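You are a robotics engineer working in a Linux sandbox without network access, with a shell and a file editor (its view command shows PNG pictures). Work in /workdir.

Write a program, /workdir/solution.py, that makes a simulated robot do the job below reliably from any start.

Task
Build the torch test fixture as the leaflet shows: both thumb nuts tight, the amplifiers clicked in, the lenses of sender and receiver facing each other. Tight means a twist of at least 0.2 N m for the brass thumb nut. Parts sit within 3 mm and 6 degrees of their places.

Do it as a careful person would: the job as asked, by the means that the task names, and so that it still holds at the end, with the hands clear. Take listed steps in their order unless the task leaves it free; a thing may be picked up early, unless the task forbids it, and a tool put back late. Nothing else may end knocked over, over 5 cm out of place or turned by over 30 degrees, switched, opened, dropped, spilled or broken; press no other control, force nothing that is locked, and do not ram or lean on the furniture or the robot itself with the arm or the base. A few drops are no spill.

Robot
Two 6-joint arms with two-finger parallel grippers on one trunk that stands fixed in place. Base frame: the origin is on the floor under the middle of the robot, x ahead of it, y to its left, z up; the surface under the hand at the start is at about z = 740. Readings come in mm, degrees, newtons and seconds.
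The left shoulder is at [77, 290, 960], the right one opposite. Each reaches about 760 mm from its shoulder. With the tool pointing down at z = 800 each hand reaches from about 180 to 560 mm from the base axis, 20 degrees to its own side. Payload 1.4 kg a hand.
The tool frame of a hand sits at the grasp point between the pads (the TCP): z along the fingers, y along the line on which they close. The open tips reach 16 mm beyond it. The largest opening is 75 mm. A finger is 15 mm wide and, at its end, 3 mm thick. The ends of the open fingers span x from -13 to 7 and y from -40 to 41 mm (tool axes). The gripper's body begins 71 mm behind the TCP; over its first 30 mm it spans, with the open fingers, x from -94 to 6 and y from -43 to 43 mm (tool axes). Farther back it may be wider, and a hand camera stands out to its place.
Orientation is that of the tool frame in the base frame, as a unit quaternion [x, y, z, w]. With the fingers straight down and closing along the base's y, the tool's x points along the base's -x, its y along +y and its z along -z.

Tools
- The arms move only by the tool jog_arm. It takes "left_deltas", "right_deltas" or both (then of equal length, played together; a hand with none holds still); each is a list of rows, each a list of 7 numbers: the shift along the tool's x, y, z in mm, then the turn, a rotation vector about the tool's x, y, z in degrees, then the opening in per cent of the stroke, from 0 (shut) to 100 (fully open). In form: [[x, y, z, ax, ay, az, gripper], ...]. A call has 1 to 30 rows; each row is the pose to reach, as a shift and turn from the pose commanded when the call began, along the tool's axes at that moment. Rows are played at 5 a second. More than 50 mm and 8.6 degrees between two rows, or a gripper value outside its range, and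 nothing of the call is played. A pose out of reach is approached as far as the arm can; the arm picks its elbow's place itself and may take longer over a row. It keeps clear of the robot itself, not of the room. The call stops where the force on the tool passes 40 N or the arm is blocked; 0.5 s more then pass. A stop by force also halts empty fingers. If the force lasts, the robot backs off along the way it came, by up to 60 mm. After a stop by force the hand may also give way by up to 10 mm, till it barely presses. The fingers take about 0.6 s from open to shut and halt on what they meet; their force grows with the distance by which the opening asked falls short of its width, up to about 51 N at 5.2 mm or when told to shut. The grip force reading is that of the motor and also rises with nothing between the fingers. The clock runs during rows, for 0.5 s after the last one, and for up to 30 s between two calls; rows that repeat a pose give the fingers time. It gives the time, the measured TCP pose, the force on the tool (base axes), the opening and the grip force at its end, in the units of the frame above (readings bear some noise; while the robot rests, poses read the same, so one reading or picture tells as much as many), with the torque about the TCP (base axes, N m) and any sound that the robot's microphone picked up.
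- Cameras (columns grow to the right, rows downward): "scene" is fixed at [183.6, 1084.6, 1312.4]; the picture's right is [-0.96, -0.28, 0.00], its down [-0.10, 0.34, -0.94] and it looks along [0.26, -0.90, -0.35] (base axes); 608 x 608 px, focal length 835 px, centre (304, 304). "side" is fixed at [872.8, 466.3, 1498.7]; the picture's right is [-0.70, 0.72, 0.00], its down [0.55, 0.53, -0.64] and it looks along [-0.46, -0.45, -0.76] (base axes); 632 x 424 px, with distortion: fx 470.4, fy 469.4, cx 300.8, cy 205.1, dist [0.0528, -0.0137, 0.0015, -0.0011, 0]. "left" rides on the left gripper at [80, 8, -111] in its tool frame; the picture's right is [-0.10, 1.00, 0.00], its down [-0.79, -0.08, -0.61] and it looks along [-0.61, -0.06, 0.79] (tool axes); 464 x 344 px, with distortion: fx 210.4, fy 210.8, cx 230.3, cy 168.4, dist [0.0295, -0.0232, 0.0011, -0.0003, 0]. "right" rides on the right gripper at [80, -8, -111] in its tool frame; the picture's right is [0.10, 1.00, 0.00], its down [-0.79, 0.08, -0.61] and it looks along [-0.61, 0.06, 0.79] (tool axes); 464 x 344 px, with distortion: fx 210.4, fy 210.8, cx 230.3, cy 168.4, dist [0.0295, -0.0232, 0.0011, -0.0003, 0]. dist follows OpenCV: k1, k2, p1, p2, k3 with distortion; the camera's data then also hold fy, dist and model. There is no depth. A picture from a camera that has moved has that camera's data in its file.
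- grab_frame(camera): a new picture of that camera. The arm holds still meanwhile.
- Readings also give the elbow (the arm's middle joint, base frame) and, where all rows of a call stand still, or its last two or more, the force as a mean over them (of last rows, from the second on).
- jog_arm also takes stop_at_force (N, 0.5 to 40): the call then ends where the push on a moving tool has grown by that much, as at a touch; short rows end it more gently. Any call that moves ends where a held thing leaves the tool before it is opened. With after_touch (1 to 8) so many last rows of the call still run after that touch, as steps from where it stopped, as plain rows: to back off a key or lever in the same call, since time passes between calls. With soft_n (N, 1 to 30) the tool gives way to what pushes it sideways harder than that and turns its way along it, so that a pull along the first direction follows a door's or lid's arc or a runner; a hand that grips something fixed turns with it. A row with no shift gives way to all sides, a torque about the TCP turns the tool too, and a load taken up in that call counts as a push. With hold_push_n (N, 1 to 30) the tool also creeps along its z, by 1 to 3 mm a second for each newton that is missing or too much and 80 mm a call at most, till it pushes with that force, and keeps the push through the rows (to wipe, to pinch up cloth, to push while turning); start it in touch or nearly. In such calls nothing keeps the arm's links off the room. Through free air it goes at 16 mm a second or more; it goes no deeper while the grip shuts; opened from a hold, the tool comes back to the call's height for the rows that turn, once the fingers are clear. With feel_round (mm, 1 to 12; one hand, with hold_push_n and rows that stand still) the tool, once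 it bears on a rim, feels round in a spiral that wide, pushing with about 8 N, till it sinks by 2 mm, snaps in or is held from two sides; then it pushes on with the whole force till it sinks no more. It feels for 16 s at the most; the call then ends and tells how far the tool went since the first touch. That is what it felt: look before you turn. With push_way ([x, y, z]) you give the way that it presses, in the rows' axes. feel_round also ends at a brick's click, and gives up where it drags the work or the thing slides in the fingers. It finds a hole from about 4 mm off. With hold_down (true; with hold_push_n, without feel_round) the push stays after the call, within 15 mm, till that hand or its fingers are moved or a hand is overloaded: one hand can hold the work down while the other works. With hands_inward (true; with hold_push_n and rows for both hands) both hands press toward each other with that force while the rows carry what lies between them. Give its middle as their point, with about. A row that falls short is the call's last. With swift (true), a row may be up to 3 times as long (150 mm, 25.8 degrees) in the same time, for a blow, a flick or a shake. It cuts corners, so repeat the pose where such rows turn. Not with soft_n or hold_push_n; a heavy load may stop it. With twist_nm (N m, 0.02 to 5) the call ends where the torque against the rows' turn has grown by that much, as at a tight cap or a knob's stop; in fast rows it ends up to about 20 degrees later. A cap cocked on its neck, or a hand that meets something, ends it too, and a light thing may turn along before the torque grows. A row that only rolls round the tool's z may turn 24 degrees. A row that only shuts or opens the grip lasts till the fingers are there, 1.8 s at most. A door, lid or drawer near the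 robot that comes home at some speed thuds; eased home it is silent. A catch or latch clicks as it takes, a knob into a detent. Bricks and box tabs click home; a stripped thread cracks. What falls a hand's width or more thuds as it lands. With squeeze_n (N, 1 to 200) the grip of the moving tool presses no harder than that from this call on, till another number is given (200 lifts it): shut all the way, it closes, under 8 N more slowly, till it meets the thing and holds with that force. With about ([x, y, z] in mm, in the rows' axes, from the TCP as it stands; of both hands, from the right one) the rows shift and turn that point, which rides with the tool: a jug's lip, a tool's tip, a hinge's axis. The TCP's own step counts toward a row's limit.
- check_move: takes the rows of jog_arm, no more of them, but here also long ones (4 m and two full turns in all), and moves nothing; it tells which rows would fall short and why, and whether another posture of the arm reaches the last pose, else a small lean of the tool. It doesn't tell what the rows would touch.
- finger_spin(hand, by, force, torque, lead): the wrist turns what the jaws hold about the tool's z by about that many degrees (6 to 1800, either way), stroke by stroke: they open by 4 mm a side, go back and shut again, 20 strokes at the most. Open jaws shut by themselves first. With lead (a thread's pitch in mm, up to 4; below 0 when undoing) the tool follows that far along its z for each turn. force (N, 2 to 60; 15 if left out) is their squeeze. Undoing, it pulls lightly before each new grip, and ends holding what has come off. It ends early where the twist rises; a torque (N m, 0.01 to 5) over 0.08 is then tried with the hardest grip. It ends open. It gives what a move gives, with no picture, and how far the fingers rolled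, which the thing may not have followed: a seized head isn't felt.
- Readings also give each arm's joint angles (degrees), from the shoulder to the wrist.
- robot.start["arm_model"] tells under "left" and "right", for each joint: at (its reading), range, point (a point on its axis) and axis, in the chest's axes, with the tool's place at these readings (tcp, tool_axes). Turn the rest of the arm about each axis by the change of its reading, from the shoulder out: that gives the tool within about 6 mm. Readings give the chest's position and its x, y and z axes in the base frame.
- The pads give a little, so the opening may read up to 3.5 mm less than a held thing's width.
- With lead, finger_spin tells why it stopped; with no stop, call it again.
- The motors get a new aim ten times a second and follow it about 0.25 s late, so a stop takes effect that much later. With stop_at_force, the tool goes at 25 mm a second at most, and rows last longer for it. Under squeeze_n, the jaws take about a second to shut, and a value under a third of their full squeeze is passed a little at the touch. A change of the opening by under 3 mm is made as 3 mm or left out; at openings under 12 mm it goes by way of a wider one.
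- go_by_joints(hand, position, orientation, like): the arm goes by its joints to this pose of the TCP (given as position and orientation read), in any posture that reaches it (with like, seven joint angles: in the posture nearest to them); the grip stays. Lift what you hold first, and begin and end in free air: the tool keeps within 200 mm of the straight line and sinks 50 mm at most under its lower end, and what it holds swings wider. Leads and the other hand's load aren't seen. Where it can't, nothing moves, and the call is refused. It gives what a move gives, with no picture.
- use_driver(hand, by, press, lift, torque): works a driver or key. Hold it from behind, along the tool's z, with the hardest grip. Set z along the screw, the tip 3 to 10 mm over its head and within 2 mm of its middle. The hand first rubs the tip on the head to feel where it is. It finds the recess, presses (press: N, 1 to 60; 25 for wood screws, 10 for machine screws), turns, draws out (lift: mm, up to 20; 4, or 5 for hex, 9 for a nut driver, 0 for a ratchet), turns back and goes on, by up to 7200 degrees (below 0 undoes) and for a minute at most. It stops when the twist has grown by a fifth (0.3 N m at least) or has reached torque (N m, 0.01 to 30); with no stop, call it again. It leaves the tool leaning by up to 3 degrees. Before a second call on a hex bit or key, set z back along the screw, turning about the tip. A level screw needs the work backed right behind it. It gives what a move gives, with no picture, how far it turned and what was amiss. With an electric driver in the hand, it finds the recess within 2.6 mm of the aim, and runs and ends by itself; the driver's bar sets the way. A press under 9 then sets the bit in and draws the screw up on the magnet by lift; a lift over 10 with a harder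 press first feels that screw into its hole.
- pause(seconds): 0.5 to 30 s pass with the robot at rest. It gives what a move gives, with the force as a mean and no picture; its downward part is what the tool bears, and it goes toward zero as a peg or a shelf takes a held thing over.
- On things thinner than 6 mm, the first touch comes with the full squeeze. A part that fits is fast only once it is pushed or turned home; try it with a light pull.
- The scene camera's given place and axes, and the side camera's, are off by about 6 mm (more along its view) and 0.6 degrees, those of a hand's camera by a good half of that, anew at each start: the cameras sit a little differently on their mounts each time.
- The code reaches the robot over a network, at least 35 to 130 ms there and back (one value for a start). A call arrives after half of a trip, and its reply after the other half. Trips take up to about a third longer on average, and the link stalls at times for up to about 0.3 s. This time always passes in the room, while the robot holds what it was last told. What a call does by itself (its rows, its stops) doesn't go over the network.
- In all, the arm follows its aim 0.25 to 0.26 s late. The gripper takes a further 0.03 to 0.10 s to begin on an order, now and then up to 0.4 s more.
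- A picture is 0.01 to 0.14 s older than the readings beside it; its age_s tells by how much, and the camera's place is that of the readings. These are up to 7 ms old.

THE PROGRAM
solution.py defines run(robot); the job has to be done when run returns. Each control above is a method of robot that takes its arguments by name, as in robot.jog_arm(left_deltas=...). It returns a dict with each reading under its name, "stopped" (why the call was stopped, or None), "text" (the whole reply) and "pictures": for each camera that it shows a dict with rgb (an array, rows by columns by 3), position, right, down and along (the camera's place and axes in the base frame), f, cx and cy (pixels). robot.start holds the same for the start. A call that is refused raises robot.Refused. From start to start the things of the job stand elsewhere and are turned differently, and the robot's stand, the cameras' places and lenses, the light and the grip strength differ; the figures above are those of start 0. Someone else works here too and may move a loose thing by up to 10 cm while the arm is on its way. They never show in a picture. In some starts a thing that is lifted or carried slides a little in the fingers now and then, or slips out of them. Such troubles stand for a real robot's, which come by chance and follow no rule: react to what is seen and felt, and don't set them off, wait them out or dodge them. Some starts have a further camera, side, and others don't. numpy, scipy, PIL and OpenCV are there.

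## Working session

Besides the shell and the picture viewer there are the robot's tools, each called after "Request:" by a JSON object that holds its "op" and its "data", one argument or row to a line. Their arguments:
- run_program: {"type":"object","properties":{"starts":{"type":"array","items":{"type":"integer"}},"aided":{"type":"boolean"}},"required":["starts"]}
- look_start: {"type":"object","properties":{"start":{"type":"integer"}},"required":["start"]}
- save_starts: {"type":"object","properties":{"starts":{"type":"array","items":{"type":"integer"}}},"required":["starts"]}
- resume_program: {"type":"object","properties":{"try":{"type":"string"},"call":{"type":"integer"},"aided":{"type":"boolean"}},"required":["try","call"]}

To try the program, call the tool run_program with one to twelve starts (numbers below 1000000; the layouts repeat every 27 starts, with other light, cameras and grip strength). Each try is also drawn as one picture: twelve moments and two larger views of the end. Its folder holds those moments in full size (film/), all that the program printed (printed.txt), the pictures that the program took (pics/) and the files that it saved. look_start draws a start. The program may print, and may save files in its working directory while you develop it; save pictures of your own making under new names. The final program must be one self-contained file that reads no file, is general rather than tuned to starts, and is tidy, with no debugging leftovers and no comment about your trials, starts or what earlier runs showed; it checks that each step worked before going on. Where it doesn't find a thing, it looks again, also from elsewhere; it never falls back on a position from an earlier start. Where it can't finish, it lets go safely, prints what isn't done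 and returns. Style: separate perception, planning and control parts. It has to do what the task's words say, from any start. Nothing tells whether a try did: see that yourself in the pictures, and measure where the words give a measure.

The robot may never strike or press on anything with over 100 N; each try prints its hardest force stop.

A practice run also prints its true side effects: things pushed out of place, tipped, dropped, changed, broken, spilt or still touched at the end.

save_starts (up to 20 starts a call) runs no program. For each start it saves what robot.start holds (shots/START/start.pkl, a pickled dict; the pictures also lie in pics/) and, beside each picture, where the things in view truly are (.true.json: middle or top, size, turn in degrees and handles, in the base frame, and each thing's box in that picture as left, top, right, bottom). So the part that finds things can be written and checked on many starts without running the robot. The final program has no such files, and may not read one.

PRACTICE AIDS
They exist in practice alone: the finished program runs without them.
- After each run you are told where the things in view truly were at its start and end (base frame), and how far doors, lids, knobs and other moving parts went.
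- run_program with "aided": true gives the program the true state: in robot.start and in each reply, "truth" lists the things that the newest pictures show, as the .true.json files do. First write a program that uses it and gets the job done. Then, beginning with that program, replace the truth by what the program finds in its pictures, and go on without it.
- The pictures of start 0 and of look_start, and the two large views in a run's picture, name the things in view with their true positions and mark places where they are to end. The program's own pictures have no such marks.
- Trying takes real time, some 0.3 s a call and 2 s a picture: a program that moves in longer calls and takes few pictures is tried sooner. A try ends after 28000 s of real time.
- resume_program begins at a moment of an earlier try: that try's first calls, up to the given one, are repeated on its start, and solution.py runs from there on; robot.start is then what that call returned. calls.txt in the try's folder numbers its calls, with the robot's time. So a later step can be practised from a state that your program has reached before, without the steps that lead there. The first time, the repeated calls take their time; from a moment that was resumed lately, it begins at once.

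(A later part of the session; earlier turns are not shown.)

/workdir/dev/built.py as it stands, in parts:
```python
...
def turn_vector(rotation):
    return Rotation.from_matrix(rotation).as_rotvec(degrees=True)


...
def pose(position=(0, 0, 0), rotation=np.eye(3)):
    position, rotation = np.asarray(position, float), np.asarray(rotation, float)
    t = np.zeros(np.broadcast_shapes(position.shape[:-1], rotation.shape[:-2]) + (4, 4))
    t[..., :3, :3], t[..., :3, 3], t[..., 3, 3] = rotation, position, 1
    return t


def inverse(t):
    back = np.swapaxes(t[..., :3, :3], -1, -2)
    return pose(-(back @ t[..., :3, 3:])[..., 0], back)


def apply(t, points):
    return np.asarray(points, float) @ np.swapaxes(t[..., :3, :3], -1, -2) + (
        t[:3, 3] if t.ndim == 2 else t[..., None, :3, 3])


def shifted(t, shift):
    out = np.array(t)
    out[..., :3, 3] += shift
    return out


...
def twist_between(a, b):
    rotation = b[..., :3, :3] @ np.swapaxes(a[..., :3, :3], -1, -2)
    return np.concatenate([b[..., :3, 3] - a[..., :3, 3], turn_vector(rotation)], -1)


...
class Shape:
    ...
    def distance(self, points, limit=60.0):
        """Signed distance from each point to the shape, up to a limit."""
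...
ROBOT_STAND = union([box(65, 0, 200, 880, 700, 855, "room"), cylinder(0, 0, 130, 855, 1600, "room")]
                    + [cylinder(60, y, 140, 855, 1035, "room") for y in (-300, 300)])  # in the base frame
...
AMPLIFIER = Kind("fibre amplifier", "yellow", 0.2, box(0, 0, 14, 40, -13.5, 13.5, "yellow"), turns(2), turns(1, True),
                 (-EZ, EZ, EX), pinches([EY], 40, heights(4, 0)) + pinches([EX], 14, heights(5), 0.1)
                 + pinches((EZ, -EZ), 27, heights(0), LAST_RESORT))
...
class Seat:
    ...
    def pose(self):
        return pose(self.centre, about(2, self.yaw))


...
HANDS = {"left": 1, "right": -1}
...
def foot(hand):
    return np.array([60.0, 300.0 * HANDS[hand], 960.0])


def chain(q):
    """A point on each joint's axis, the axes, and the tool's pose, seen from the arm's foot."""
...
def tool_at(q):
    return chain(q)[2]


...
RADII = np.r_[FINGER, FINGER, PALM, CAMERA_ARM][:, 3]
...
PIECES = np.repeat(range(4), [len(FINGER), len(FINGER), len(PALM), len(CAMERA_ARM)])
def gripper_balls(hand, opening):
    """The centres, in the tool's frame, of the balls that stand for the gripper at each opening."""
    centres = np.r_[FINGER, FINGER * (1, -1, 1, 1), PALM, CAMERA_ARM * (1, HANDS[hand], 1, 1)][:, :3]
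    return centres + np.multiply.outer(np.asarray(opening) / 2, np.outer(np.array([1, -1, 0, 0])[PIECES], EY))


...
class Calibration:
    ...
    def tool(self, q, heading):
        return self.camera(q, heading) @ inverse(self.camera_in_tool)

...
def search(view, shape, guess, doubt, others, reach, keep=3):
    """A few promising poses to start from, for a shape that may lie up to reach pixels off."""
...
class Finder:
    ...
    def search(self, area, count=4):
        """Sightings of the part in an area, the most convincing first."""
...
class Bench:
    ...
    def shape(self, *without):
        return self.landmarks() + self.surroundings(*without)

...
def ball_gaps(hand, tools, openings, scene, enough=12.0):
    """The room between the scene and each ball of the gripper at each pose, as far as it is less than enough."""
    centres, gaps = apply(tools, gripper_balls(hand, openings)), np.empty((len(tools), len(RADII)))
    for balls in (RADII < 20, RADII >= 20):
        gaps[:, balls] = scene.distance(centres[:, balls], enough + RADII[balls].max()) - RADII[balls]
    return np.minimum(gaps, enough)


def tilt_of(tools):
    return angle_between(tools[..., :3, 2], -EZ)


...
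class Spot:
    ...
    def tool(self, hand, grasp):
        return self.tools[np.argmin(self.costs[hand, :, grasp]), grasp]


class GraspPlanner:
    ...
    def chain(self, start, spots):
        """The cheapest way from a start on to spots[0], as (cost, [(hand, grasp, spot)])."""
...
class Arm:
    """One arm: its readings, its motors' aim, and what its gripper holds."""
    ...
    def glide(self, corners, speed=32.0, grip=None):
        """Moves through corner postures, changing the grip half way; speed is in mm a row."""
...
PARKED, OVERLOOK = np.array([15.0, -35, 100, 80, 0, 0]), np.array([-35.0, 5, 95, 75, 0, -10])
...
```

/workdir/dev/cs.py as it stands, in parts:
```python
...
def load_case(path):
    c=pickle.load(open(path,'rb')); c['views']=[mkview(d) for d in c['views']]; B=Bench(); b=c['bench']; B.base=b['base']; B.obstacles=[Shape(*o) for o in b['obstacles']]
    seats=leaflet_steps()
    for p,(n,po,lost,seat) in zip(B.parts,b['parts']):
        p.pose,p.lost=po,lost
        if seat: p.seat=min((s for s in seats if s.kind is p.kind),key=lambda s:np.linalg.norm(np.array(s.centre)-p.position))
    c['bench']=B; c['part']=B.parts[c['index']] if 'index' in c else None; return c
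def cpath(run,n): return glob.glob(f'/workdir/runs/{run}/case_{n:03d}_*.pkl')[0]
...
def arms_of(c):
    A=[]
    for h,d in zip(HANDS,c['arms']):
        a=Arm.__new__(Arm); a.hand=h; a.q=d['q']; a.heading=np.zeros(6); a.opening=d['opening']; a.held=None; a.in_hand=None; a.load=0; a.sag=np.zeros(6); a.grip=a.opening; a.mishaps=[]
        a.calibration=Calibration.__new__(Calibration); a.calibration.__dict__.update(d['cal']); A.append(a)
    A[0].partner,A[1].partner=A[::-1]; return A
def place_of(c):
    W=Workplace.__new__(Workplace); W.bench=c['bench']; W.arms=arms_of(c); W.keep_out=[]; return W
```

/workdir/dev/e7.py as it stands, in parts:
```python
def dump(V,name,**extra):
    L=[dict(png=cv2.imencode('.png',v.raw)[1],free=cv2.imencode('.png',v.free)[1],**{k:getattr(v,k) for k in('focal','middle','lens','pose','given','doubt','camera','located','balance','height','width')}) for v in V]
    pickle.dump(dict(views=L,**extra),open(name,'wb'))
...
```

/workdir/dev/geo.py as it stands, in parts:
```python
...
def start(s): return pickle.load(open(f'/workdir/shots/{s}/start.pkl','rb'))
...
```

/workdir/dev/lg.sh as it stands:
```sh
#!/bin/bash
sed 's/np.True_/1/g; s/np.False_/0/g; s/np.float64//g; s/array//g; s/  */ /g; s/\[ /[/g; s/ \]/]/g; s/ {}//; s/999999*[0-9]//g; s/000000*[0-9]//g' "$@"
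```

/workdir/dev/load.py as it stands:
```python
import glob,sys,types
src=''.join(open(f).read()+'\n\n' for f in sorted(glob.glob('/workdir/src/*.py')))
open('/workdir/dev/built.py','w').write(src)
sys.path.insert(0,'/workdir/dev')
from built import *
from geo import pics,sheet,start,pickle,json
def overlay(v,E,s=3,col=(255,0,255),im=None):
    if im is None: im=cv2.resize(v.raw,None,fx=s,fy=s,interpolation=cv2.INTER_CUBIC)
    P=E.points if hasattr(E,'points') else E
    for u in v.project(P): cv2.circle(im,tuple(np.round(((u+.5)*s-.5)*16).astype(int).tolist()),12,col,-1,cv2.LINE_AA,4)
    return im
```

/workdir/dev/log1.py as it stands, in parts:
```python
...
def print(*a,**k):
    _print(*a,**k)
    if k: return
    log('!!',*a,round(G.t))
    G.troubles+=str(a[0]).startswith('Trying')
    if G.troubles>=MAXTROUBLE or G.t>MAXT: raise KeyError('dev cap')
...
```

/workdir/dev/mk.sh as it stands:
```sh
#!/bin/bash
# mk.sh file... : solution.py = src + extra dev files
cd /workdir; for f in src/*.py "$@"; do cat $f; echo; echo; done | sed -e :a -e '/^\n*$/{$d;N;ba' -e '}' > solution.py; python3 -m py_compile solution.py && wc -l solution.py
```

```bash
cd /workdir && cat > dev/cm1.py <<'EOF'
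def run(robot):
    import time,pickle,re
    A=Arm(robot,'left'); B=Arm(robot,'right'); A.partner,B.partner=B,A
    op=75. if robot.start['left_joint angles'][0]<0 else 25.
    for a in (A,B): a.glide([PARKED*(HANDS[a.hand],1,1,1,1,1)],40,op)
    A.glide([np.array([0,20,100,45,0,0.])])
    rng=np.random.default_rng(int(robot.start['left_position'][0]*10)); out=[]; t0=time.time()
    here=inverse(tool_at(A.aim))
    while time.time()-t0<300:
        q=rng.uniform([-85,-45,95,-84,-84,-114],[50,75,168,85,84,114])
        T=shifted(tool_at(q),foot('left'))
        if T[2,3]<740 or T[2,3]>1000 or T[2,2]>-.35: continue
        g=ball_gaps('left',T[None],np.array([op]),ROBOT_STAND,80.).min()
        if g<0 or g>75 and q[2]<140 and rng.random()<.85: continue
        way=A.aim+np.outer([.3,.55,.7,.8,.87,.92,.96,1],q-A.aim)
        m=here@tool_at(way)
        rows=np.c_[m[:,:3,3],turn_vector(m[:,:3,:3]),np.full(len(m),op/.75)]
        try: r=robot.check_move(left_deltas=rows.tolist())
        except robot.Refused: continue
        out.append((way,op,r['text']))
    pickle.dump(out,open('cm.pkl','wb')); print(len(out),op)
EOF
dev/mk.sh dev/cm1.py
```

```text
2471 solution.py
```

Request:
{"op": "run_program", "data": {
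  "starts": [87,0]
}}

```text
start 87: the program ran to its end; ended at 207 s after 2952 calls; force stops 0; side effects: none; picture: runs/023_start87/film.png
truly, at the start (base frame, mm): buffer middle [194.0, 351.0, 747.0], turned 90.0 degrees; buffer middle [196.0, 197.0, 750.0], turned -128.0 degrees; buffer middle [411.0, 271.0, 758.0], turned 139.0 degrees; buffer middle [462.0, 394.0, 758.0], turned 115.0 degrees; nest plate middle [260.0, 110.0, 764.0], turned -90.0 degrees; barrel holder middle [285.0, 251.0, 784.0], turned 145.0 degrees; head nest middle [212.0, 272.0, 762.0], turned 109.0 degrees; setting gauge middle [536.0, -6.0, 756.0], turned 90.0 degrees; acrylic post middle [342.0, -64.0, 781.0], turned -143.0 degrees; beam sender middle [189.0, -123.0, 756.0], turned -80.0 degrees; acrylic post middle [547.0, 158.0, 749.0], turned 126.0 degrees; beam receiver middle [323.0, 35.0, 761.0], turned 34.0 degrees; brass thumb nut middle [489.0, 313.0, 757.0], turned 18.0 degrees; brass thumb nut middle [403.0, 416.0, 753.0], turned -4.0 degrees; fibre amplifier middle [421.0, -110.0, 755.0], turned -97.0 degrees; fibre amplifier middle [372.0, -145.0, 755.0], turned -135.0 degrees
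truly, at the end (base frame, mm): buffer middle [194.0, 351.0, 747.0], turned 90.0 degrees; buffer middle [196.0, 197.0, 750.0], turned -128.0 degrees; buffer middle [411.0, 271.0, 758.0], turned 139.0 degrees; buffer middle [462.0, 394.0, 758.0], turned 115.0 degrees; nest plate middle [260.0, 110.0, 764.0], turned -90.0 degrees; barrel holder middle [285.0, 251.0, 784.0], turned 145.0 degrees; head nest middle [212.0, 272.0, 762.0], turned 109.0 degrees; setting gauge middle [536.0, -6.0, 756.0], turned 90.0 degrees; acrylic post middle [342.0, -64.0, 781.0], turned -143.0 degrees; beam sender middle [189.0, -123.0, 756.0], turned -80.0 degrees; acrylic post middle [547.0, 158.0, 749.0], turned 126.0 degrees; beam receiver middle [323.0, 35.0, 761.0], turned 34.0 degrees; brass thumb nut middle [489.0, 313.0, 757.0], turned 18.0 degrees; brass thumb nut middle [403.0, 416.0, 753.0], turned -4.0 degrees; fibre amplifier middle [421.0, -110.0, 755.0], turned -97.0 degrees; fibre amplifier middle [372.0, -145.0, 755.0], turned -135.0 degrees
2947 75.0

start 0: the program ran to its end; ended at 186 s after 3030 calls; force stops 0; side effects: none; picture: runs/023_start0/film.png
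truly, at the start (base frame, mm): buffer middle [475.0, -172.0, 758.0], turned -26.0 degrees; buffer middle [463.0, -105.0, 758.0], turned 111.0 degrees; buffer middle [583.0, 230.0, 758.0], turned -21.0 degrees; buffer middle [405.0, 197.0, 758.0], turned -108.0 degrees; nest plate middle [410.0, -40.0, 764.0], turned -90.0 degrees; barrel holder middle [599.0, 159.0, 784.0], turned -32.0 degrees; head nest middle [410.0, 103.0, 762.0], turned -90.0 degrees; setting gauge middle [542.0, -214.0, 794.0], turned -109.0 degrees; acrylic post middle [415.0, -225.0, 781.0], turned -173.0 degrees; beam sender middle [662.0, -249.0, 752.0], turned 175.0 degrees; acrylic post middle [457.0, -377.0, 749.0], turned 99.0 degrees; beam receiver middle [622.0, -357.0, 753.0], turned 152.0 degrees; brass thumb nut middle [337.0, 176.0, 753.0], turned -92.0 degrees; brass thumb nut middle [500.0, 160.0, 757.0], turned 118.0 degrees; fibre amplifier middle [414.0, -338.0, 753.0], turned 130.0 degrees; fibre amplifier middle [372.0, -345.0, 752.0], turned -71.0 degrees
truly, at the end (base frame, mm): buffer middle [475.0, -172.0, 758.0], turned -26.0 degrees; buffer middle [463.0, -105.0, 758.0], turned 111.0 degrees; buffer middle [583.0, 230.0, 758.0], turned -21.0 degrees; buffer middle [405.0, 197.0, 758.0], turned -108.0 degrees; nest plate middle [410.0, -40.0, 764.0], turned -90.0 degrees; barrel holder middle [599.0, 159.0, 784.0], turned -32.0 degrees; head nest middle [410.0, 103.0, 762.0], turned -90.0 degrees; setting gauge middle [542.0, -214.0, 794.0], turned -109.0 degrees; acrylic post middle [415.0, -225.0, 781.0], turned -173.0 degrees; beam sender middle [662.0, -249.0, 752.0], turned 175.0 degrees; acrylic post middle [457.0, -377.0, 749.0], turned 99.0 degrees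; beam receiver middle [622.0, -357.0, 753.0], turned 152.0 degrees; brass thumb nut middle [337.0, 176.0, 753.0], turned -92.0 degrees; brass thumb nut middle [500.0, 160.0, 757.0], turned 118.0 degrees; fibre amplifier middle [414.0, -338.0, 753.0], turned 130.0 degrees; fibre amplifier middle [372.0, -345.0, 752.0], turned -71.0 degrees
3025 25.0
```

```bash
cd /workdir/dev && export OMP_NUM_THREADS=1 && cat > cm4.py <<'EOF'
from cs import *
import collections
D=sum((pickle.load(open(f'/workdir/runs/023_start{s}/cm.pkl','rb')) for s in (87,0)),[])
print(collections.Counter(re.sub(r'[\d.]+|, ','',d[2])[:110] for d in D).most_common(8))
Q,O,Y=[],[],[]
for way,op,t in D:
    m=re.search(r'\(row (\d+): ([^;]*)',t)
    n=int(m[1])-1 if m else 8
    for k in range(max(n-2,0),n): Q.append(way[k]); O.append(op); Y.append(0)
    if m and 'body' in m[2] : Q.append(way[n]); O.append(op); Y.append(1)
Q,O,Y=map(np.array,(Q,O,Y)); Y=Y>0
pickle.dump((Q,O,Y),open('cm4.pkl','wb')); print(len(Y),Y.sum())
T=shifted(tool_at(Q),foot('left')); P=chain(Q)[0]+foot('left')
C=apply(T,gripper_balls('left',O))
def seg(C,a,b):
    d=(b-a)[:,None]; t=np.clip(np.sum((C-a[:,None])*d,-1)/np.sum(d*d,-1),0,1); return np.linalg.norm(C-a[:,None]-t[...,None]*d,axis=-1)
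gs=ball_gaps('left',T,O,ROBOT_STAND,80.).min(1)
gu=seg(C,P[:,1],P[:,2])-RADII; gf=seg(C,P[:,2],P[:,3])-RADII
def tab(name,g,m,rng): print(name,' '.join(f'{lo}:{Y[m&(g>=lo)&(g<lo+5)].sum()}/{(m&(g>=lo)&(g<lo+5)).sum()}' for lo in rng))
far=gs>15
tab('upper',gu.min(1),far,range(0,90,5)); far&=gu.min(1)>50
tab('fore',gf[:,PIECES==3].min(1),far,range(0,90,5))
tab('wrist-stand',ROBOT_STAND.distance(P[:,4],200.),far,range(20,120,5))
tab('pitch-stand',ROBOT_STAND.distance(P[:,3],200.),far,range(20,120,5))
print((Y&far).sum(),far.sum()); print(Q[Y&far][:25])
for o in (25,75): tab(f'stand{o}',gs,(gu.min(1)>50)&(O==o),range(-10,40,5))
EOF
python3 cm4.py
```

```text
[('every row is in reach', 5793), ("left hand would fall short: row  (row : the arm would meet the robot's body; short by  mm and  degrees; no cle", 144), ('left hand would fall short: row  (row : joint  at its end ( is at the shoulder); short by  mm and  degrees; an', 18), ("left hand would fall short: row  (row : the arm would meet the robot's body; short by  mm and  degrees; anothe", 15), ('left hand would fall short: row  (row : joint  at its end ( is at the shoulder); short by  mm and  degrees; no', 2)]
12100 159
upper 0:0/0 5:0/0 10:0/0 15:0/0 20:0/0 25:0/0 30:0/0 35:0/2 40:0/5 45:0/6 50:0/6 55:0/9 60:0/10 65:1/51 70:1/97 75:0/149 80:0/197 85:0/204
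fore 0:0/0 5:0/0 10:0/0 15:0/0 20:0/0 25:0/0 30:0/0 35:0/0 40:0/0 45:0/0 50:0/0 55:0/8 60:0/75 65:0/165 70:1/242 75:3/302 80:0/355 85:2/459
wrist-stand 20:0/0 25:0/0 30:0/0 35:0/0 40:0/0 45:0/0 50:0/7 55:2/68 60:0/95 65:4/120 70:0/140 75:4/183 80:2/194 85:1/232 90:1/269 95:0/325 100:1/310 105:0/376 110:0/391 115:1/413
pitch-stand 20:0/0 25:1/7 30:1/12 35:4/24 40:3/41 45:1/65 50:0/82 55:1/120 60:0/127 65:1/192 70:1/182 75:1/230 80:0/254 85:0/239 90:0/270 95:1/282 100:0/329 105:1/291 110:0/316 115:0/321
16 10436
[[  39.3   51.3  153.1  -73.5  -26.4   94.3]
 [  -8.1  -19.7  163.3   32.7  -52.1   85.3]
 [ -30.   -17.7  161.    17.2   49.7  -85.8]
 [ -34.1   48.4  159.7  -76.8  -51.5    9.6]
 [ -72.5  -16.3  158.2   15.9  -31.7  104.7]
 [ -74.    -3.2  151.4   -2.5  -38.5  101. ]
 [  13.8   53.2  163.9  -75.1   41.5  -88.7]
 [  48.1   51.6  150.8  -77.6   34.4 -103.2]
 [ -61.    59.2  123.8  -66.8  -12.9   85.1]
 [ -53.2   44.2  148.6  -67.5    2.5  106.1]
 [ -66.9    6.8  140.2   71.2  -32.4  101.4]
 [  12.6   66.4  155.9  -81.9  -51.8  109.3]
 [ -37.6   52.3  154.6  -79.2  -34.8   92.4]
 [ -21.2   60.9  156.3  -82.2  -51.2   69. ]
 [ -60.2  -16.9  159.3   18.6  -29.2   94.9]
 [  30.1   49.5  162.1  -81.9   53.7   -1.4]]
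stand25 -10:3/3 -5:7/11 0:22/163 5:14/260 10:8/337 15:3/335 20:0/320 25:1/339 30:1/325 35:2/298
stand75 -10:8/8 -5:12/19 0:35/194 5:16/286 10:12/346 15:2/364 20:2/351 25:2/312 30:0/314 35:1/294
```

```bash
cd /workdir/dev && export OMP_NUM_THREADS=1 && cat > t5.py <<'EOF'
from cs import *
def rep(c,hand,q,op):
    q=np.array(q,float); W=place_of(c); a=W.arms[hand=='right']
    T=shifted(tool_at(q),foot(hand)); g=ball_gaps(hand,T[None],np.array([op]),ROBOT_STAND,80.)[0]
    Tt=a.calibration.tool(q,0); gt=ball_gaps(hand,Tt[None],np.array([op]),W.bench.obstacles[0],80.)[0]
    sc=W.bench.shape(); ga=ball_gaps(hand,Tt[None],np.array([op]),sc,80.)[0]
    P=apply(a.calibration.stand,chain(q+a.calibration.values[:6])[0])
    print(q,'nominal',round(g.min(),1),PIECES[g.argmin()],'true stand',round(gt.min(),1),PIECES[gt.argmin()],'all',round(ga.min(),1),PIECES[ga.argmin()],'tcp',Tt[:3,3],'tilt',round(tilt_of(Tt)),'links',sc.distance(P[3:5],200.),P[4])
c=load_case(cpath('020_start83',60)); print(arms_of(c)[1].calibration.values[:6],arms_of(c)[1].calibration.values[18:24])
for q in ([41.2,11.1,157,8.2,21.7,-58.5],[39.6,14.3,159,4.4,20.9,-60],[41.5,-3.5,157,21.8,19.7,-59.6],[32.4,-14.4,161,22.8,11.3,-68.8],[32.6,-17,161,25.5,10.9,-69.2],[33.7,-23.7,161,29.4,11.3,-68.7]): rep(c,'right',q,39)
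c=load_case(cpath('020_start83',49))
for q in ([64.2,34.8,129,8.1,50.5,-106],[64.4,36.6,129,5.1,50.6,-106],[64.9,42.4,129,0.9,51.5,-105]): rep(c,'right',q,39)
c=load_case(cpath('020_start87',24));print(arms_of(c)[0].calibration.values[:6],arms_of(c)[0].calibration.values[18:24])
for q in ([-32.9,19.2,136,36.9,2.8,-9.1],[-32.9,12.2,133,52.8,2.7,-8.9],[14.7,13.7,145,29.9,-1.3,15.1],[14.7,5.6,140,51.2,-1.3,15],[14.8,29,141,37.3,-2.6,15.3]): rep(c,'left',q,28)
EOF
python3 t5.py
```

```text
[-0.  -0.6  1.  -1.3 -0.8  5.1] [14.5 -6.4 -1.2  0.  -1.  -0.3]
[ 41.2  11.1 157.    8.2  21.7 -58.5] nominal 9.3 2 true stand 22.9 2 all -1.8 0 tcp [-212.2 -174.9  775.9] tilt 22 links [112.6  79.7] [-262.7  -94.   918.9]
[ 39.6  14.3 159.    4.4  20.9 -60. ] nominal 2.8 2 true stand 16.5 2 all 0.8 0 tcp [-220.4 -186.   763.2] tilt 21 links [106.5  68.3] [-265.8 -103.3  906.8]
[ 41.5  -3.5 157.   21.8  19.7 -59.6] nominal 2.4 2 true stand 18.7 2 all 18.7 2 tcp [-222.1 -175.6  811.4] tilt 20 links [ 99.1 107.3] [-272.7 -101.   957.1]
[ 32.4 -14.4 161.   22.8  11.3 -68.8] nominal 3.4 0 true stand 17.6 0 all 17.6 0 tcp [-225.2 -186.6  815.3] tilt 16 links [74.  89.4] [-273.7 -133.1  970.7]
[ 32.6 -17.  161.   25.5  10.9 -69.2] nominal 1.2 0 true stand 14.3 0 all 14.3 0 tcp [-229.1 -187.2  819.9] tilt 16 links [70.9 85.3] [-277.5 -134.8  975.8]
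[ 33.7 -23.7 161.   29.4  11.3 -68.7] nominal 9.3 0 true stand 17.9 0 all 17.9 0 tcp [-229.5 -184.8  834.3] tilt 18 links [63.6 77.5] [-285.4 -136.5  988.9]
[  64.2   34.8  129.     8.1   50.5 -106. ] nominal 0.2 2 true stand 14.1 2 all -2.5 0 tcp [-117.2    7.9  815.5] tilt 51 links [112.2  55.4] [-265.3   60.4  887.3]
[  64.4   36.6  129.     5.1   50.6 -106. ] nominal -4.7 2 true stand 10.4 2 all -6.1 0 tcp [-116.6   11.3  807.8] tilt 51 links [103.8  50.8] [-265.5   62.1  879. ]
[  64.9   42.4  129.     0.9   51.5 -105. ] nominal -13.4 2 true stand 3.2 2 all 1.5 1 tcp [-120.3    6.3  781.8] tilt 52 links [77.5 41. ] [-269.3   59.4  851.1]
[-0.2  0.4  0.5 -1.  -1.1  1.1] [-2.9  8.3 -0.1 -0.1 -0.9 -0. ]
[-32.9  19.2 136.   36.9   2.8  -9.1] nominal 15.7 1 true stand 15.4 1 all 15.4 1 tcp [-212.4   86.2  786.9] tilt 11 links [185.1 130.7] [-143.2   52.5  939.8]
[-32.9  12.2 133.   52.8   2.7  -8.9] nominal -3.6 1 true stand -3.7 1 all -3.7 1 tcp [-230.3   98.   836.1] tilt 17 links [186.6 156.6] [-148.8   55.9  980.4]
[ 14.7  13.7 145.   29.9  -1.3  15.1] nominal 12.8 3 true stand 17.0 3 all 12.0 1 tcp [-210.   243.4  780.2] tilt 8 links [154.6 129.8] [-142.1  241.4  937.1]
[ 14.7   5.6 140.   51.2  -1.3  15. ] nominal 0.4 1 true stand -2.4 1 all -2.4 1 tcp [-234.5  237.2  837.2] tilt 16 links [162.1 140.7] [-146.1  240.6  983.4]
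[ 14.8  29.  141.   37.3  -2.6  15.3] nominal -23.7 0 true stand -26.0 1 all -26.0 1 tcp [-256.   235.6  766.9] tilt 26 links [166.6 107.5] [-142.7  241.3  894.7]
```

```bash
cd /workdir && dev/lg.sh runs/020_start82/log.txt | awk '/== gaug/{f=1} f' | sed -n 1,42p | cut -c1-190; echo; dev/lg.sh runs/020_start82/log.txt | grep -B22 -A8 'looks different' | cut -c1-150
```

```text
== gaug [16.0 68.0] t 2083 call 1084 | wall 2865 cpu 169 rob 2182 pic 205/273
 sight#100 gaug Rss b 1.18 sh 0.38 lead 99 moved [0.4 -0.1 -0.0] 0 TRUE[-0.4 0.2 0.0] t0/0 y-13
 pick right [-89.6 -271 794] cost 2.38 tilt 35 w 22.4
 at grasp [-0.5 0.4 0.6] [-0.4 -2.3 0.1] n 5
 held#101 1 [-1.3 0.3 -0.6 -0.1 -0.3 0.1] TRUE[-0.4 0.4 -0.7] t1/2 y-13
 holding 21 None
 held#102 1 [-0.2 0.0 -0.1 -0.1 0.1 0.0] TRUE[-0.4 -1.0 -1.1] t2/2 y28
 carried True to [16.5 67.9 836] tilt 34 over 8.09
 peck 1 trim [-7.5 -5.1 0.1] 3 down 850.15 end [-13.4 -5.8 4.4 -0.3 3.0 -0.0] sag [-0.5 0.0 0.0]
 STOP stopped in row 28 (right hand): the arm was blocked; the commanded pose is now the measured one 2155.9 call 1115
!! Trying again: stopped in row 28 (right hand): the arm was blocked; the commanded pose is now the measured one 2156
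 recover 2155.9
== gaug [16.0 68.0] t 2159 call 1117 | wall 2937 cpu 171 rob 2247 pic 211/280
 held#103 1 [7.4 -2.6 -5.5 1.8 17.2 -2.0] TRUE[-21.0 -10.8 12.4] t45/14 y20
 carried False to [16.5 67.9 836] tilt 36 over 16.56
 held#104 1 unseen TRUE[-22.8 -10.7 4.6] t29/2 y23
 carried True to [16.5 67.9 836] tilt 52 over 12.09
 peck 1 trim [0.3 -0.1 -0.1] 3 down 848.42 end [10.2 3.3 16.1 1.6 -2.5 -0.9] sag [0.2 0.0 0.0]
 sink 1 [22.9 8.3 72.2 2.6 -5.1 -0.8] of 60 n 1
 sight#105 gaug Rss b 0.42 sh 0.19 lead 99 moved [14.7 -13.8 57.7] 2 TRUE[-51.1 20.0 -83.7] t75/2 y-18
 sight#106 gaug R b 0.29 sh 0.05 lead 99 moved [-0.3 -0.0 -1.9] 0 TRUE[-36.2 6.2 -24.1] t75/0 y-18
 sight#107 gaug RR b 0.29 sh 0.06 lead 99 moved [0.2 0.9 0.3] 0 TRUE[-36.7 5.3 -26.3] t75/0 y-18
 sight#108 gaug RRR b 0.23 sh 0.06 lead 99 moved [0.2 0.9 0.1] 0 TRUE[-36.6 5.3 -26.1] t75/0 y-18
!! Trying again: the setting gauge does not sit in its place 2223
 recover 2223.1
 sight none
 sight#110 hold R b 0.55 sh 0.26 lead 4 moved [12.7 2.1 -3.0] 90 TRUE[-4.2 -6.0 8.0] t19/90 y-131
 sight#111 hold RR b 0.29 sh 0.18 lead 7 moved [-0.3 -1.3 0.0] 3 TRUE[8.9 -2.6 5.0] t19/3 y-131
 sight#112 hold RRL b 0.46 sh 0.15 lead 6 moved [0.6 -1.4 -1.5] 177 TRUE[7.9 -2.4 6.5] t19/177 y-131
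!! Trying again: the barrel holder does not sit in its place 2250
 recover 2250.4
== hold [16.0 68.0] t 2253 call 1167 | wall 3012 cpu 175 rob 2306 pic 222/295
 find.. hold
 sight none
 sight none
 sight none
 sight none
 sight none
 sight none
 FIND hold False 2385.2
!! Trying again: the barrel holder is nowhere to be seen 2385
 recover 2385.2

 at grasp [-2.2 -1.5 -2.9] [-0.1 -0.6 -0.3] n 5
 STOP stopped in row 8 (left hand): the torque grew by the amount asked; the commanded pose is now the measured one 903.9 call 476
 stroke 21 1 e0 ([-0.5 1.3 2.7] 3) mz -0.05 op 24.8 z 799 905
 sight#34 nut Lss b 1.03 sh 0.42 lead 34 moved [-0.6 0.0 0.9] 0 TRUE[0.7 -0.1 -0.9] t0/0 y148
 SEATED nut [-0.4 0.1 0.0] 0 TRUE[0.0 0.0 0.0] t0/0 y148
== nut [33.0 -35.0] t 909 call 483 | wall 1296 cpu 88 rob 792 pic 78/109
 sight#35 nut Lss b 0.28 sh 0.34 lead 19 moved [-0.1 0.9 0.1] 2 TRUE[-0.5 -1.1 -0.8] t7/5 y106
 sight#36 nut L b 0.71 sh 0.34 lead 21 moved [0.1 -0.7 -0.2] 2 TRUE[-0.7 0.5 -0.5] t7/4 y106
 sight#37 nut LL b 0.84 sh 0.31 lead 19 moved [0.6 -1.5 -0.5] 2 TRUE[-1.1 1.3 -0.3] t7/4 y106
 sight#38 nut LLL b 0.84 sh 0.31 lead 19 moved [0.6 -1.5 -0.5] 2 TRUE[-1.1 1.3 -0.3] t7/4 y106
 sight#39 nut Lss b 0.27 sh 0.28 lead 16 moved [-0.1 -0.3 -0.1] 0 TRUE[-1.1 1.5 -0.2] t7/4 y106
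 sight#40 nut L b 0.77 sh 0.33 lead 22 moved [0.1 -0.6 -0.1] 0 TRUE[-1.2 1.9 -0.2] t7/4 y106
 sight#41 nut LL b 0.77 sh 0.33 lead 22 moved [0.1 -0.6 -0.1] 0 TRUE[-1.2 1.9 -0.2] t7/4 y106
 sight#42 nut LLL b 0.97 sh 0.34 lead 26 moved [-0.1 -0.6 -0.1] 1 TRUE[-1.0 1.8 -0.1] t7/5 y106
 sight#43 nut Lss b 0.71 sh 0.3 lead 22 moved [-0.4 0.4 0.4] 0 TRUE[-0.6 1.4 -0.5] t7/4 y106
 sight#44 nut L b 0.72 sh 0.29 lead 14 moved [0.7 0.1 -0.2] 2 TRUE[-1.7 1.7 0.1] t7/3 y106
 sight#45 nut LR b 0.7 sh 0.27 lead 13 moved [0.6 0.3 -0.1] 3 TRUE[-1.6 1.6 -0.0] t7/2 y106
 sight#46 nut LRR b 0.92 sh 0.27 lead 22 moved [-0.8 1.0 0.6] 2 TRUE[-0.2 0.8 -0.7] t7/3 y106
 sight#47 nut Lss b 0.61 sh 0.29 lead 25 moved [0.4 -0.5 -0.2] 1 TRUE[-0.6 1.3 -0.5] t7/4 y106
 sight#48 nut L b 0.66 sh 0.27 lead 18 moved [0.8 -0.1 -0.4] 1 TRUE[-1.0 0.9 -0.4] t7/4 y106
 sight#49 nut LL b 0.66 sh 0.27 lead 18 moved [0.8 -0.1 -0.4] 1 TRUE[-1.0 0.9 -0.4] t7/4 y106
 sight#50 nut LLL b 0.96 sh 0.29 lead 22 moved [-0.5 0.4 0.2] 2 TRUE[0.3 0.4 -0.9] t7/5 y106
!! Trying again: the brass thumb nut looks different each time 1038
 recover 1037.6
== nut [33.0 -35.0] t 1041 call 551 | wall 1388 cpu 101 rob 852 pic 97/133
 sight#51 nut Lss b 0.88 sh 0.28 lead 19 moved [0.5 0.4 -0.2] 1 TRUE[-0.2 -0.0 -0.7] t7/4 y106
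 pick left [89.2 123 751] cost 6.82 tilt 42 w 26
 at grasp [4.0 -0.6 1.0] [-0.1 -0.1 -0.1] n 3
 held#52 1 [0.4 -0.0 -0.4 -0.1 2.1 0.1] TRUE[0.0 1.0 -0.8] t7/6 y106
 holding 24.4 None
 held#53 1 [-0.8 0.3 1.9 -0.2 1.5 0.2] TRUE[1.7 -0.8 -0.4] t2/1 y65
```

```bash
cd /workdir && dev/lg.sh runs/020_start84/log.txt | grep -B30 'does not go in' | cut -c1-150; dev/lg.sh runs/020_start92/log.txt | grep -B27 'does not go in' | cut -c1-150
```

```text
 held#51 1 [-0.7 -0.3 0.5 0.2 -0.6 -0.3] TRUE[0.7 -0.4 0.1] t90/89 y-69
 holding 38.9 None
 held#52 1 [-0.7 0.1 -0.1 -0.2 0.3 -0.1] TRUE[-1.1 0.5 -1.2] t1/1 y49
 carried True to [-110 120 762] tilt 55 over 15.73
 sight#53 ampl Lss b 1.28 sh 0.54 lead 51 moved [-0.3 1.0 0.0] 0 TRUE[-0.1 -0.2 -0.5] t0/0 y49
== ampl [-41.8 85.0] t 1266 call 654 | wall 1643 cpu 106 rob 1208 pic 113/166
 sight#54 ampl Lss b 1.24 sh 0.55 lead 83 moved [-0.0 -0.1 0.0] 1 TRUE[-0.1 -0.1 -0.5] t0/0 y49
 pick left [-112 121 762] cost 1.94 tilt 5 w 40
 at grasp [1.4 -0.9 0.0] [-0.0 0.3 -0.2] n 3
 held#55 1 [0.3 -0.0 0.5 -0.0 0.9 0.1] TRUE[-0.4 0.9 0.6] t0/0 y49
 holding 39 None
 held#56 1 [1.1 0.1 -1.3 -0.3 -4.3 0.1] TRUE[0.2 -0.8 -0.5] t2/6 y90
 carried True to [-41.8 85.0 776] tilt 7 over 12.04
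 peck 0 trim [-0.0 0.3 0.1] 1 down 774.62 end [0.4 3.4 -1.3 -0.7 -0.9 -0.2] sag [0.0 0.0 0.0]
 peck 0 trim [0.0 0.5 -0.1] 0 down 774.66 end [0.3 3.0 -1.8 -0.8 -1.4 -0.5] sag [0.0 0.0 0.0]
 held#57 1 [0.2 -0.1 -0.1 -0.1 -1.8 -0.2] TRUE[0.9 -0.6 -0.8] t4/1 y90
 peck 0 trim [1.8 0.4 -0.3] 3 down 776.12 end [-0.1 4.1 -4.4 -0.2 0.6 -0.3] sag [0.1 -0.1 0.1]
 peck 0 trim [-0.0 -0.3 0.0] 3 down 772.55 end [5.3 -0.6 -0.1 -2.0 -1.9 -0.2] sag [0.1 -0.1 0.1]
 held#58 1 [-0.0 0.0 0.2 -0.1 -1.1 -0.1] TRUE[0.6 -0.3 -0.7] t8/2 y90
 peck 0 trim [-1.6 2.0 -0.0] 3 down 777.68 end [-1.5 4.1 -4.6 -0.7 0.6 -0.2] sag [-0.2 -0.2 0.1]
 peck 0 trim [4.4 -1.9 -0.1] 3 down 771.36 end [9.6 -2.6 -0.3 -1.7 -2.1 -0.1] sag [0.7 -0.0 0.1]
 held#59 1 [-0.1 -0.1 0.1 -0.0 -0.3 -0.2] TRUE[0.1 0.0 -0.7] t7/0 y90
 peck 0 trim [-1.9 1.4 -0.1] 3 down 778.15 end [0.9 4.6 -4.8 -0.5 0.3 -0.3] sag [-0.1 -0.0 0.0]
 peck 0 trim [-2.1 1.0 0.1] 3 down 773.58 end [-3.7 4.5 -1.3 -1.0 0.2 -0.1] sag [-0.4 -0.1 -0.0]
 held#60 1 [-1.1 0.0 1.4 -0.1 3.7 0.2] TRUE[-0.4 -0.5 0.3] t5/2 y90
 peck 0 trim [0.2 -0.2 0.2] 3 down 769.5 end [2.8 -2.9 1.8 -1.5 -1.3 -0.2] sag [0.0 0.0 -0.0]
 peck 0 trim [-0.3 0.4 0.3] 2 down 773.24 end [0.8 2.1 0.5 0.1 0.3 -0.1] sag [0.0 0.0 0.0]
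 held#61 1 [0.6 -0.0 -1.0 -0.0 0.2 -0.1] TRUE[0.1 -0.0 -0.1] t2/1 y69
 carried True to [-110 240 762] tilt 4 over 9.62
 sight#62 ampl Lss b 1.37 sh 0.67 lead 36 moved [-0.9 0.5 0.2] 2 TRUE[0.3 -0.3 -0.7] t0/2 y70
!! Trying again: the fibre amplifier does not go in 1511
 carried True to [-150 160 762] tilt 56 over 14.72
 sight#62 ampl Rss b 1.28 sh 0.51 lead 37 moved [0.8 -0.4 0.0] 2 TRUE[0.5 0.2 -0.5] t0/0 y150
== ampl [-41.8 85.0] t 1491 call 735 | wall 2236 cpu 160 rob 1721 pic 146/192
 sight#63 ampl Lss b 1.35 sh 0.57 lead 62 moved [0.3 0.6 0.0] 1 TRUE[0.2 -0.4 -0.6] t0/0 y150
 pick left [-151 159 762] cost 1.87 tilt 0 w 40
 at grasp [-0.1 2.3 0.5] [0.2 0.2 -0.0] n 3
 held#64 1 [-0.5 0.1 -0.1 0.0 -0.0 -0.2] TRUE[-0.6 -0.4 -0.1] t2/1 y149
 holding 38.9 None
 held#65 1 [0.8 -0.1 -0.6 -0.1 -3.5 0.0] TRUE[0.7 -0.4 -0.4] t1/5 y89
 carried True to [-41.8 85.0 776] tilt 1 over 11.91
 peck 0 trim [-0.1 -0.0 0.0] 1 down 774.87 end [-3.1 2.8 -5.3 -0.3 -0.4 -0.4] sag [0.0 0.0 0.0]
 peck 0 trim [0.8 1.3 -0.0] 3 down 773.86 end [-1.1 2.0 -3.8 -0.8 -0.8 -0.5] sag [0.0 -0.3 0.0]
 held#66 1 [0.1 -0.1 0.1 0.0 -2.2 -0.1] TRUE[0.4 0.1 -0.9] t4/2 y90
 peck 0 trim [0.5 -0.2 0.1] 1 down 776.64 end [-1.9 1.5 -6.5 -0.2 1.5 -0.5] sag [-0.0 -0.2 0.0]
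 peck 0 trim [-0.2 -0.3 -0.2] 1 down 774.81 end [-2.9 2.3 -4.9 -0.6 1.0 -0.4] sag [-0.0 -0.1 0.1]
 held#67 1 [-0.1 -0.0 0.1 -0.1 -0.9 0.1] TRUE[0.9 0.2 -1.3] t3/3 y90
 peck 0 trim [0.7 0.6 -0.0] 3 down 775.63 end [-2.2 2.6 -5.9 0.1 1.8 -0.3] sag [-0.0 -0.1 0.1]
 peck 0 trim [0.9 0.0 0.0] 3 down 774.26 end [-1.4 2.1 -4.1 0.2 1.6 -0.2] sag [-0.2 -0.2 0.1]
 held#68 1 [0.0 -0.0 -0.1 -0.1 -0.4 0.1] TRUE[0.2 -0.0 -0.8] t4/3 y90
 peck 0 trim [2.7 1.2 -0.2] 3 down 777.7 end [-2.3 2.7 -8.5 -1.5 0.1 -0.5] sag [-1.0 -0.7 0.2]
 peck 0 trim [-0.8 0.1 -0.0] 3 down 776.31 end [-5.7 2.1 -7.1 -1.2 -0.2 -0.3] sag [-1.0 -0.5 0.2]
 held#69 1 [0.0 -0.0 0.1 -0.0 0.0 -0.0] TRUE[1.1 -0.1 -1.4] t5/2 y90
 peck 0 trim [-1.0 -0.9 0.1] 3 down 778.4 end [-5.1 2.7 -9.0 -2.4 -0.3 -0.1] sag [-0.2 -0.2 0.2]
 peck 0 trim [2.2 1.1 0.0] 3 down 776.58 end [-3.0 3.2 -7.1 -0.9 -0.2 -0.4] sag [-0.9 -0.4 0.2]
 held#70 1 [0.1 -0.0 -0.3 -0.0 0.1 -0.0] TRUE[0.6 0.6 -1.7] t5/2 y89
 carried True to [-150 200 762] tilt 5 over 9.16
 sight#71 ampl Lss b 1.35 sh 0.67 lead 21 moved [-0.1 1.8 0.0] 3 TRUE[0.1 -0.3 -0.5] t0/0 y92
!! Trying again: the fibre amplifier does not go in 1762
 recover 1761.9
== ampl [-41.8 85.0] t 1764 call 874 | wall 2573 cpu 164 rob 2030 pic 170/217
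 sight#72 ampl Lss b 1.38 sh 0.65 lead 62 moved [-0.1 0.1 0.0] 0 TRUE[0.3 -0.4 -0.5] t0/0 y92
 pick left [-146 200 762] cost 1.89 tilt 5 w 40
 at grasp [1.8 0.4 -0.7] [0.1 0.7 0.0] n 5
 held#73 1 [-0.8 0.2 0.6 -0.3 -2.6 0.3] TRUE[-0.2 -0.1 0.5] t1/4 y92
 holding 38.9 None
 held#74 1 [1.0 -0.0 -1.3 -0.1 -1.6 -0.0] TRUE[0.6 0.6 -0.1] t2/2 y90
 carried True to [-41.8 85.0 776] tilt 4 over 11.61
 peck 0 trim [-0.0 0.5 -0.1] 3 down 774.28 end [-0.5 3.4 -2.6 -1.0 -0.5 -0.6] sag [0.1 0.0 0.0]
 peck 0 trim [0.9 -0.1 -0.1] 3 down 773.08 end [2.1 1.8 -0.8 -1.5 -1.1 -0.6] sag [-0.0 0.0 0.0]
 held#75 1 [0.3 -0.0 -0.2 -0.1 -2.2 0.0] TRUE[0.7 -0.2 -0.1] t4/2 y90
 peck 0 trim [0.7 0.2 -0.2] 3 down 775.61 end [-1.5 2.5 -4.4 -0.3 1.8 -0.5] sag [-0.2 0.0 0.1]
 peck 0 trim [-0.5 0.5 0.0] 3 down 773.09 end [-2.1 2.9 -2.2 -0.2 1.0 -0.3] sag [-0.1 0.0 0.1]
 held#76 1 [-0.0 -0.1 -0.1 0.1 -0.4 -0.2] TRUE[0.9 -0.0 -0.6] t4/3 y90
 peck 0 trim [0.6 0.5 -0.1] 3 down 776.26 end [-0.8 2.7 -4.9 -0.2 1.2 -0.5] sag [-0.1 0.0 0.1]
 peck 0 trim [1.0 0.8 -0.1] 3 down 773.39 end [0.4 2.1 -2.3 -0.1 0.8 -0.6] sag [-0.1 -0.1 0.1]
 held#77 1 [0.0 -0.0 0.0 -0.0 -0.2 -0.1] TRUE[0.6 0.6 -1.0] t5/2 y90
 peck 0 trim [1.2 1.6 -0.0] 3 down 777.67 end [-1.2 3.1 -6.4 -0.3 1.6 -0.2] sag [-0.2 -0.1 0.3]
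 peck 0 trim [-0.2 -0.0 0.2] 2 down 772.78 end [-0.3 1.8 -2.2 -0.3 0.5 -0.0] sag [-0.1 -0.1 0.3]
 held#78 1 [0.1 -0.0 -0.1 -0.0 -0.3 -0.0] TRUE[1.3 0.6 -0.4] t6/2 y89
 peck 0 trim [-0.2 0.3 0.1] 3 down 775.5 end [-2.3 3.1 -4.4 -0.7 1.1 -0.2] sag [-0.1 -0.1 0.3]
 peck 0 trim [-0.4 2.3 0.1] 3 down 772.94 end [-2.9 4.3 -2.1 -0.1 2.4 0.0] sag [0.1 -0.8 0.3]
 held#79 1 [0.0 0.1 -0.1 -0.1 -0.2 -0.1] TRUE[0.6 -0.3 -0.9] t6/1 y89
 carried True to [-150 200 762] tilt 1 over 10.41
 sight#80 ampl Lss b 1.34 sh 0.66 lead 29 moved [-1.1 0.2 0.0] 0 TRUE[-0.2 0.1 -0.5] t0/0 y89
!! Trying again: the fibre amplifier does not go in 2032
```

```bash
cd /workdir/dev && export OMP_NUM_THREADS=1 && cat > cm5.py <<'EOF'
from cs import *
from scipy.optimize import minimize
T,op,bad,Q,short=pickle.load(open('cm.pkl','rb'))
Q2,O2,Y2=pickle.load(open('cm4.pkl','rb')); T2=shifted(tool_at(Q2),foot('left')); g2=ball_gaps('left',T2,O2,ROBOT_STAND,80.).min(1)
m=(g2<20)&(O2==75)&(ROBOT_STAND.distance(chain(Q2)[0][:,3]+foot('left'),200.)>55)
T=np.r_[T,T2[m]]; bad=np.r_[bad,Y2[m]]
# points of the platform's skin, in the tool frame: which of them are never inside when OK?
ys=np.arange(-100,433,2.)
edge=np.r_[np.c_[ys*0+165,ys,ys*0+852],np.c_[ys*0+165,ys,ys*0+795]]
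ok=T[~bad]
P=np.concatenate([apply(inverse(t),edge) for t in ok]); P=P[np.all((P>(-130,-90,-150))&(P<(120,90,40)),1)]
import matplotlib; matplotlib.use('Agg'); import matplotlib.pyplot as plt
f,ax=plt.subplots(2,2,figsize=(15,12)); ax=ax.ravel(); B=gripper_balls('left',75.)
for a,(lo,hi) in zip(ax,((37,42),(44,52),(0,25))):
    s=(np.abs(P[:,1])>lo)&(np.abs(P[:,1])<hi); a.plot(P[s,0],-P[s,2],'.',ms=2); a.set_aspect(1); a.set_title(f'{lo}..{hi}')
    for c,r in zip(B,RADII): a.add_patch(plt.Circle((c[0],-c[2]),r,fill=False,color='r',lw=.3))
s=(P[:,0]>-10)&(P[:,0]<3); ax[3].plot(P[s,1],-P[s,2],'.',ms=2); ax[3].set_aspect(1)
for c,r in zip(B,RADII): ax[3].add_patch(plt.Circle((c[1],-c[2]),r,fill=False,color='r',lw=.3))
plt.tight_layout(); plt.savefig('../v/hull.png',dpi=90)
EOF
python3 cm5.py
```

```text
Traceback (most recent call last):
  File "/workdir/dev/cm5.py", line 12, in <module>
    import matplotlib; matplotlib.use('Agg'); import matplotlib.pyplot as plt
    ^^^^^^^^^^^^^^^^^
ModuleNotFoundError: No module named 'matplotlib'
```

View /workdir/v/hull.png

```text
The path /workdir/v/hull.png does not exist. Please provide a valid path.
```

```bash
cd /workdir && for s in 82 84 88 91 92; do dev/lg.sh runs/020_start$s/log.txt | grep -B1 -A3 'carried True to \[-41.8 85' | cut -c1-140 | tail -5; echo; done; cd dev; export OMP_NUM_THREADS=1; cat > t6.py <<'EOF'
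from cs import *
for run,n,z in (('020_start84',56,774.6),('020_start92',65,774.8),('020_start92',74,774.3)):
    c=load_case(cpath(run,n)); ih=c['result']; B=c['bench']
    home=pose((-41.8,85,z+13.5)); 
    tools=[home@s@inverse(ih) for s in AMPLIFIER.symmetries]; W=place_of(c); t=min(tools,key=lambda t:np.linalg.norm(twist_between(t,W.arms[0].tool)[3:]))
    g=ball_gaps('left',t[None],np.array([39.]),B.shape(c['part']),30.)[0]; k=g.argmin()
    nut=apply(inverse(t),np.array([[-1+13*np.cos(a),115+13*np.sin(a),808] for a in np.radians(np.arange(150,280,20))]))
    print(run,t[:3,3],t[:3,0],t[:3,2],g.min(),gripper_balls('left',39.)[k]); print(nut.T)
    print('stud',apply(inverse(t),np.array([-1,115,805.])))
EOF
python3 t6.py
```

```text
 held#89 1 [0.2 0.0 -0.3 -0.1 -0.2 -0.0] TRUE[-0.7 -0.4 -0.1] t1/1 y89
 carried True to [-41.8 85.0 776] tilt 25 over 10.64
 peck 0 trim [-0.1 0.5 0.1] 1 down 768.05 end [1.0 1.1 1.7 0.1 -0.3 -0.3] sag [0.0 0.0 0.0]
 peck 0 trim [0.2 0.5 0.1] 1 down 767.85 end [0.7 1.6 1.6 0.2 -0.4 -0.1] sag [0.0 0.0 0.0]
 held#90 1 [0.4 -0.1 -0.9 -0.1 -0.5 -0.1] TRUE[0.4 -0.3 -0.3] t1/0 y90

 held#65 1 [0.5 0.1 -0.9 -0.0 -0.5 -0.1] TRUE[-0.4 -0.1 -0.7] t2/2 y90
 carried True to [-41.8 85.0 776] tilt 19 over 14.18
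 peck 1 trim [0.2 0.5 -0.1] 1 down 770.1 end [0.3 -0.2 4.4 -0.1 0.7 -0.5] sag [0.0 0.0 0.0]
 press 9 z 760.85 F TRUE[0.6 -0.8 2.7] t0/0 y90
 press 13 z 759.67 F TRUE[0.7 -1.0 3.8] t0/0 y90

 held#88 1 [0.4 -0.0 -0.4 -0.1 -0.1 0.0] TRUE[-0.1 -0.4 -0.2] t1/1 y89
 carried True to [-41.8 85.0 776] tilt 11 over 11.65
 peck 1 trim [0.3 -0.0 -0.0] 3 down 767.65 end [0.7 -0.9 5.7 -0.1 -0.0 -0.4] sag [0.0 0.0 -0.0]
 press 9 z 760.13 F TRUE[0.5 -1.5 3.4] t0/0 y90
 press 13 z 758.75 F TRUE[0.6 -1.3 4.8] t0/0 y90

 held#73 1 [1.0 0.1 -1.3 -0.2 -0.5 -0.1] TRUE[-0.4 -0.9 -0.7] t1/1 y91
 carried True to [-41.8 85.0 776] tilt 20 over 8.17
 peck 1 trim [-0.3 -0.2 0.0] 2 down 769.21 end [-0.7 -1.6 5.6 0.1 0.4 -0.4] sag [-0.1 0.0 0.0]
 press 9 z 761.76 F TRUE[-0.3 -0.7 1.7] t0/0 y90
 press 13 z 760.78 F TRUE[0.3 -1.6 2.7] t0/0 y90

 held#83 1 [0.4 0.0 -0.8 0.0 -0.3 -0.1] TRUE[0.6 0.9 -1.0] t2/1 y90
 carried True to [-41.8 85.0 776] tilt 2 over 11.46
 peck 1 trim [0.1 -0.0 -0.2] 1 down 767.78 end [-0.0 0.7 3.7 -0.0 0.4 -0.4] sag [0.0 0.0 0.1]
 press 9 z 762.44 F TRUE[1.2 2.9 1.1] t0/0 y90
 press 13 z 761.78 F TRUE[1.7 3.2 1.7] t0/0 y90

020_start84 [-40.   85.  801.3] [-1. -0. -0.] [ 0. -0. -1.] 12.156528981526693 [-11.7  23.5 -11. ]
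[[-28.1 -26.5 -26.5 -28.1 -30.9 -34.8 -39.3]
 [ 36.4  32.1  27.6  23.4  19.9  17.6  16.8]
 [ -6.1  -6.1  -6.   -6.   -5.9  -5.7  -5.6]]
stud [-39.2  29.8  -2.7]
020_start92 [-41.7  85.  802.1] [-1.   0.   0.1] [-0.1  0.  -1. ] 12.728631973266602 [-14.5  25.  -20. ]
[[-28.9 -27.4 -27.4 -29.  -31.9 -35.8 -40.2]
 [ 36.6  32.4  27.9  23.6  20.2  17.9  17.2]
 [ -7.7  -7.6  -7.6  -7.7  -7.9  -8.1  -8.4]]
stud [-40.4  30.2  -5.4]
020_start92 [-40.7  85.  800.4] [-1. -0. -0.] [ 0. -0. -1.] 12.727793248494466 [-11.7  23.5 -11. ]
[[-28.8 -27.3 -27.2 -28.8 -31.6 -35.5 -40. ]
 [ 36.4  32.1  27.6  23.4  19.9  17.6  16.8]
 [ -7.1  -7.1  -7.1  -7.   -6.9  -6.8  -6.6]]
stud [-40.   29.9  -3.7]
```

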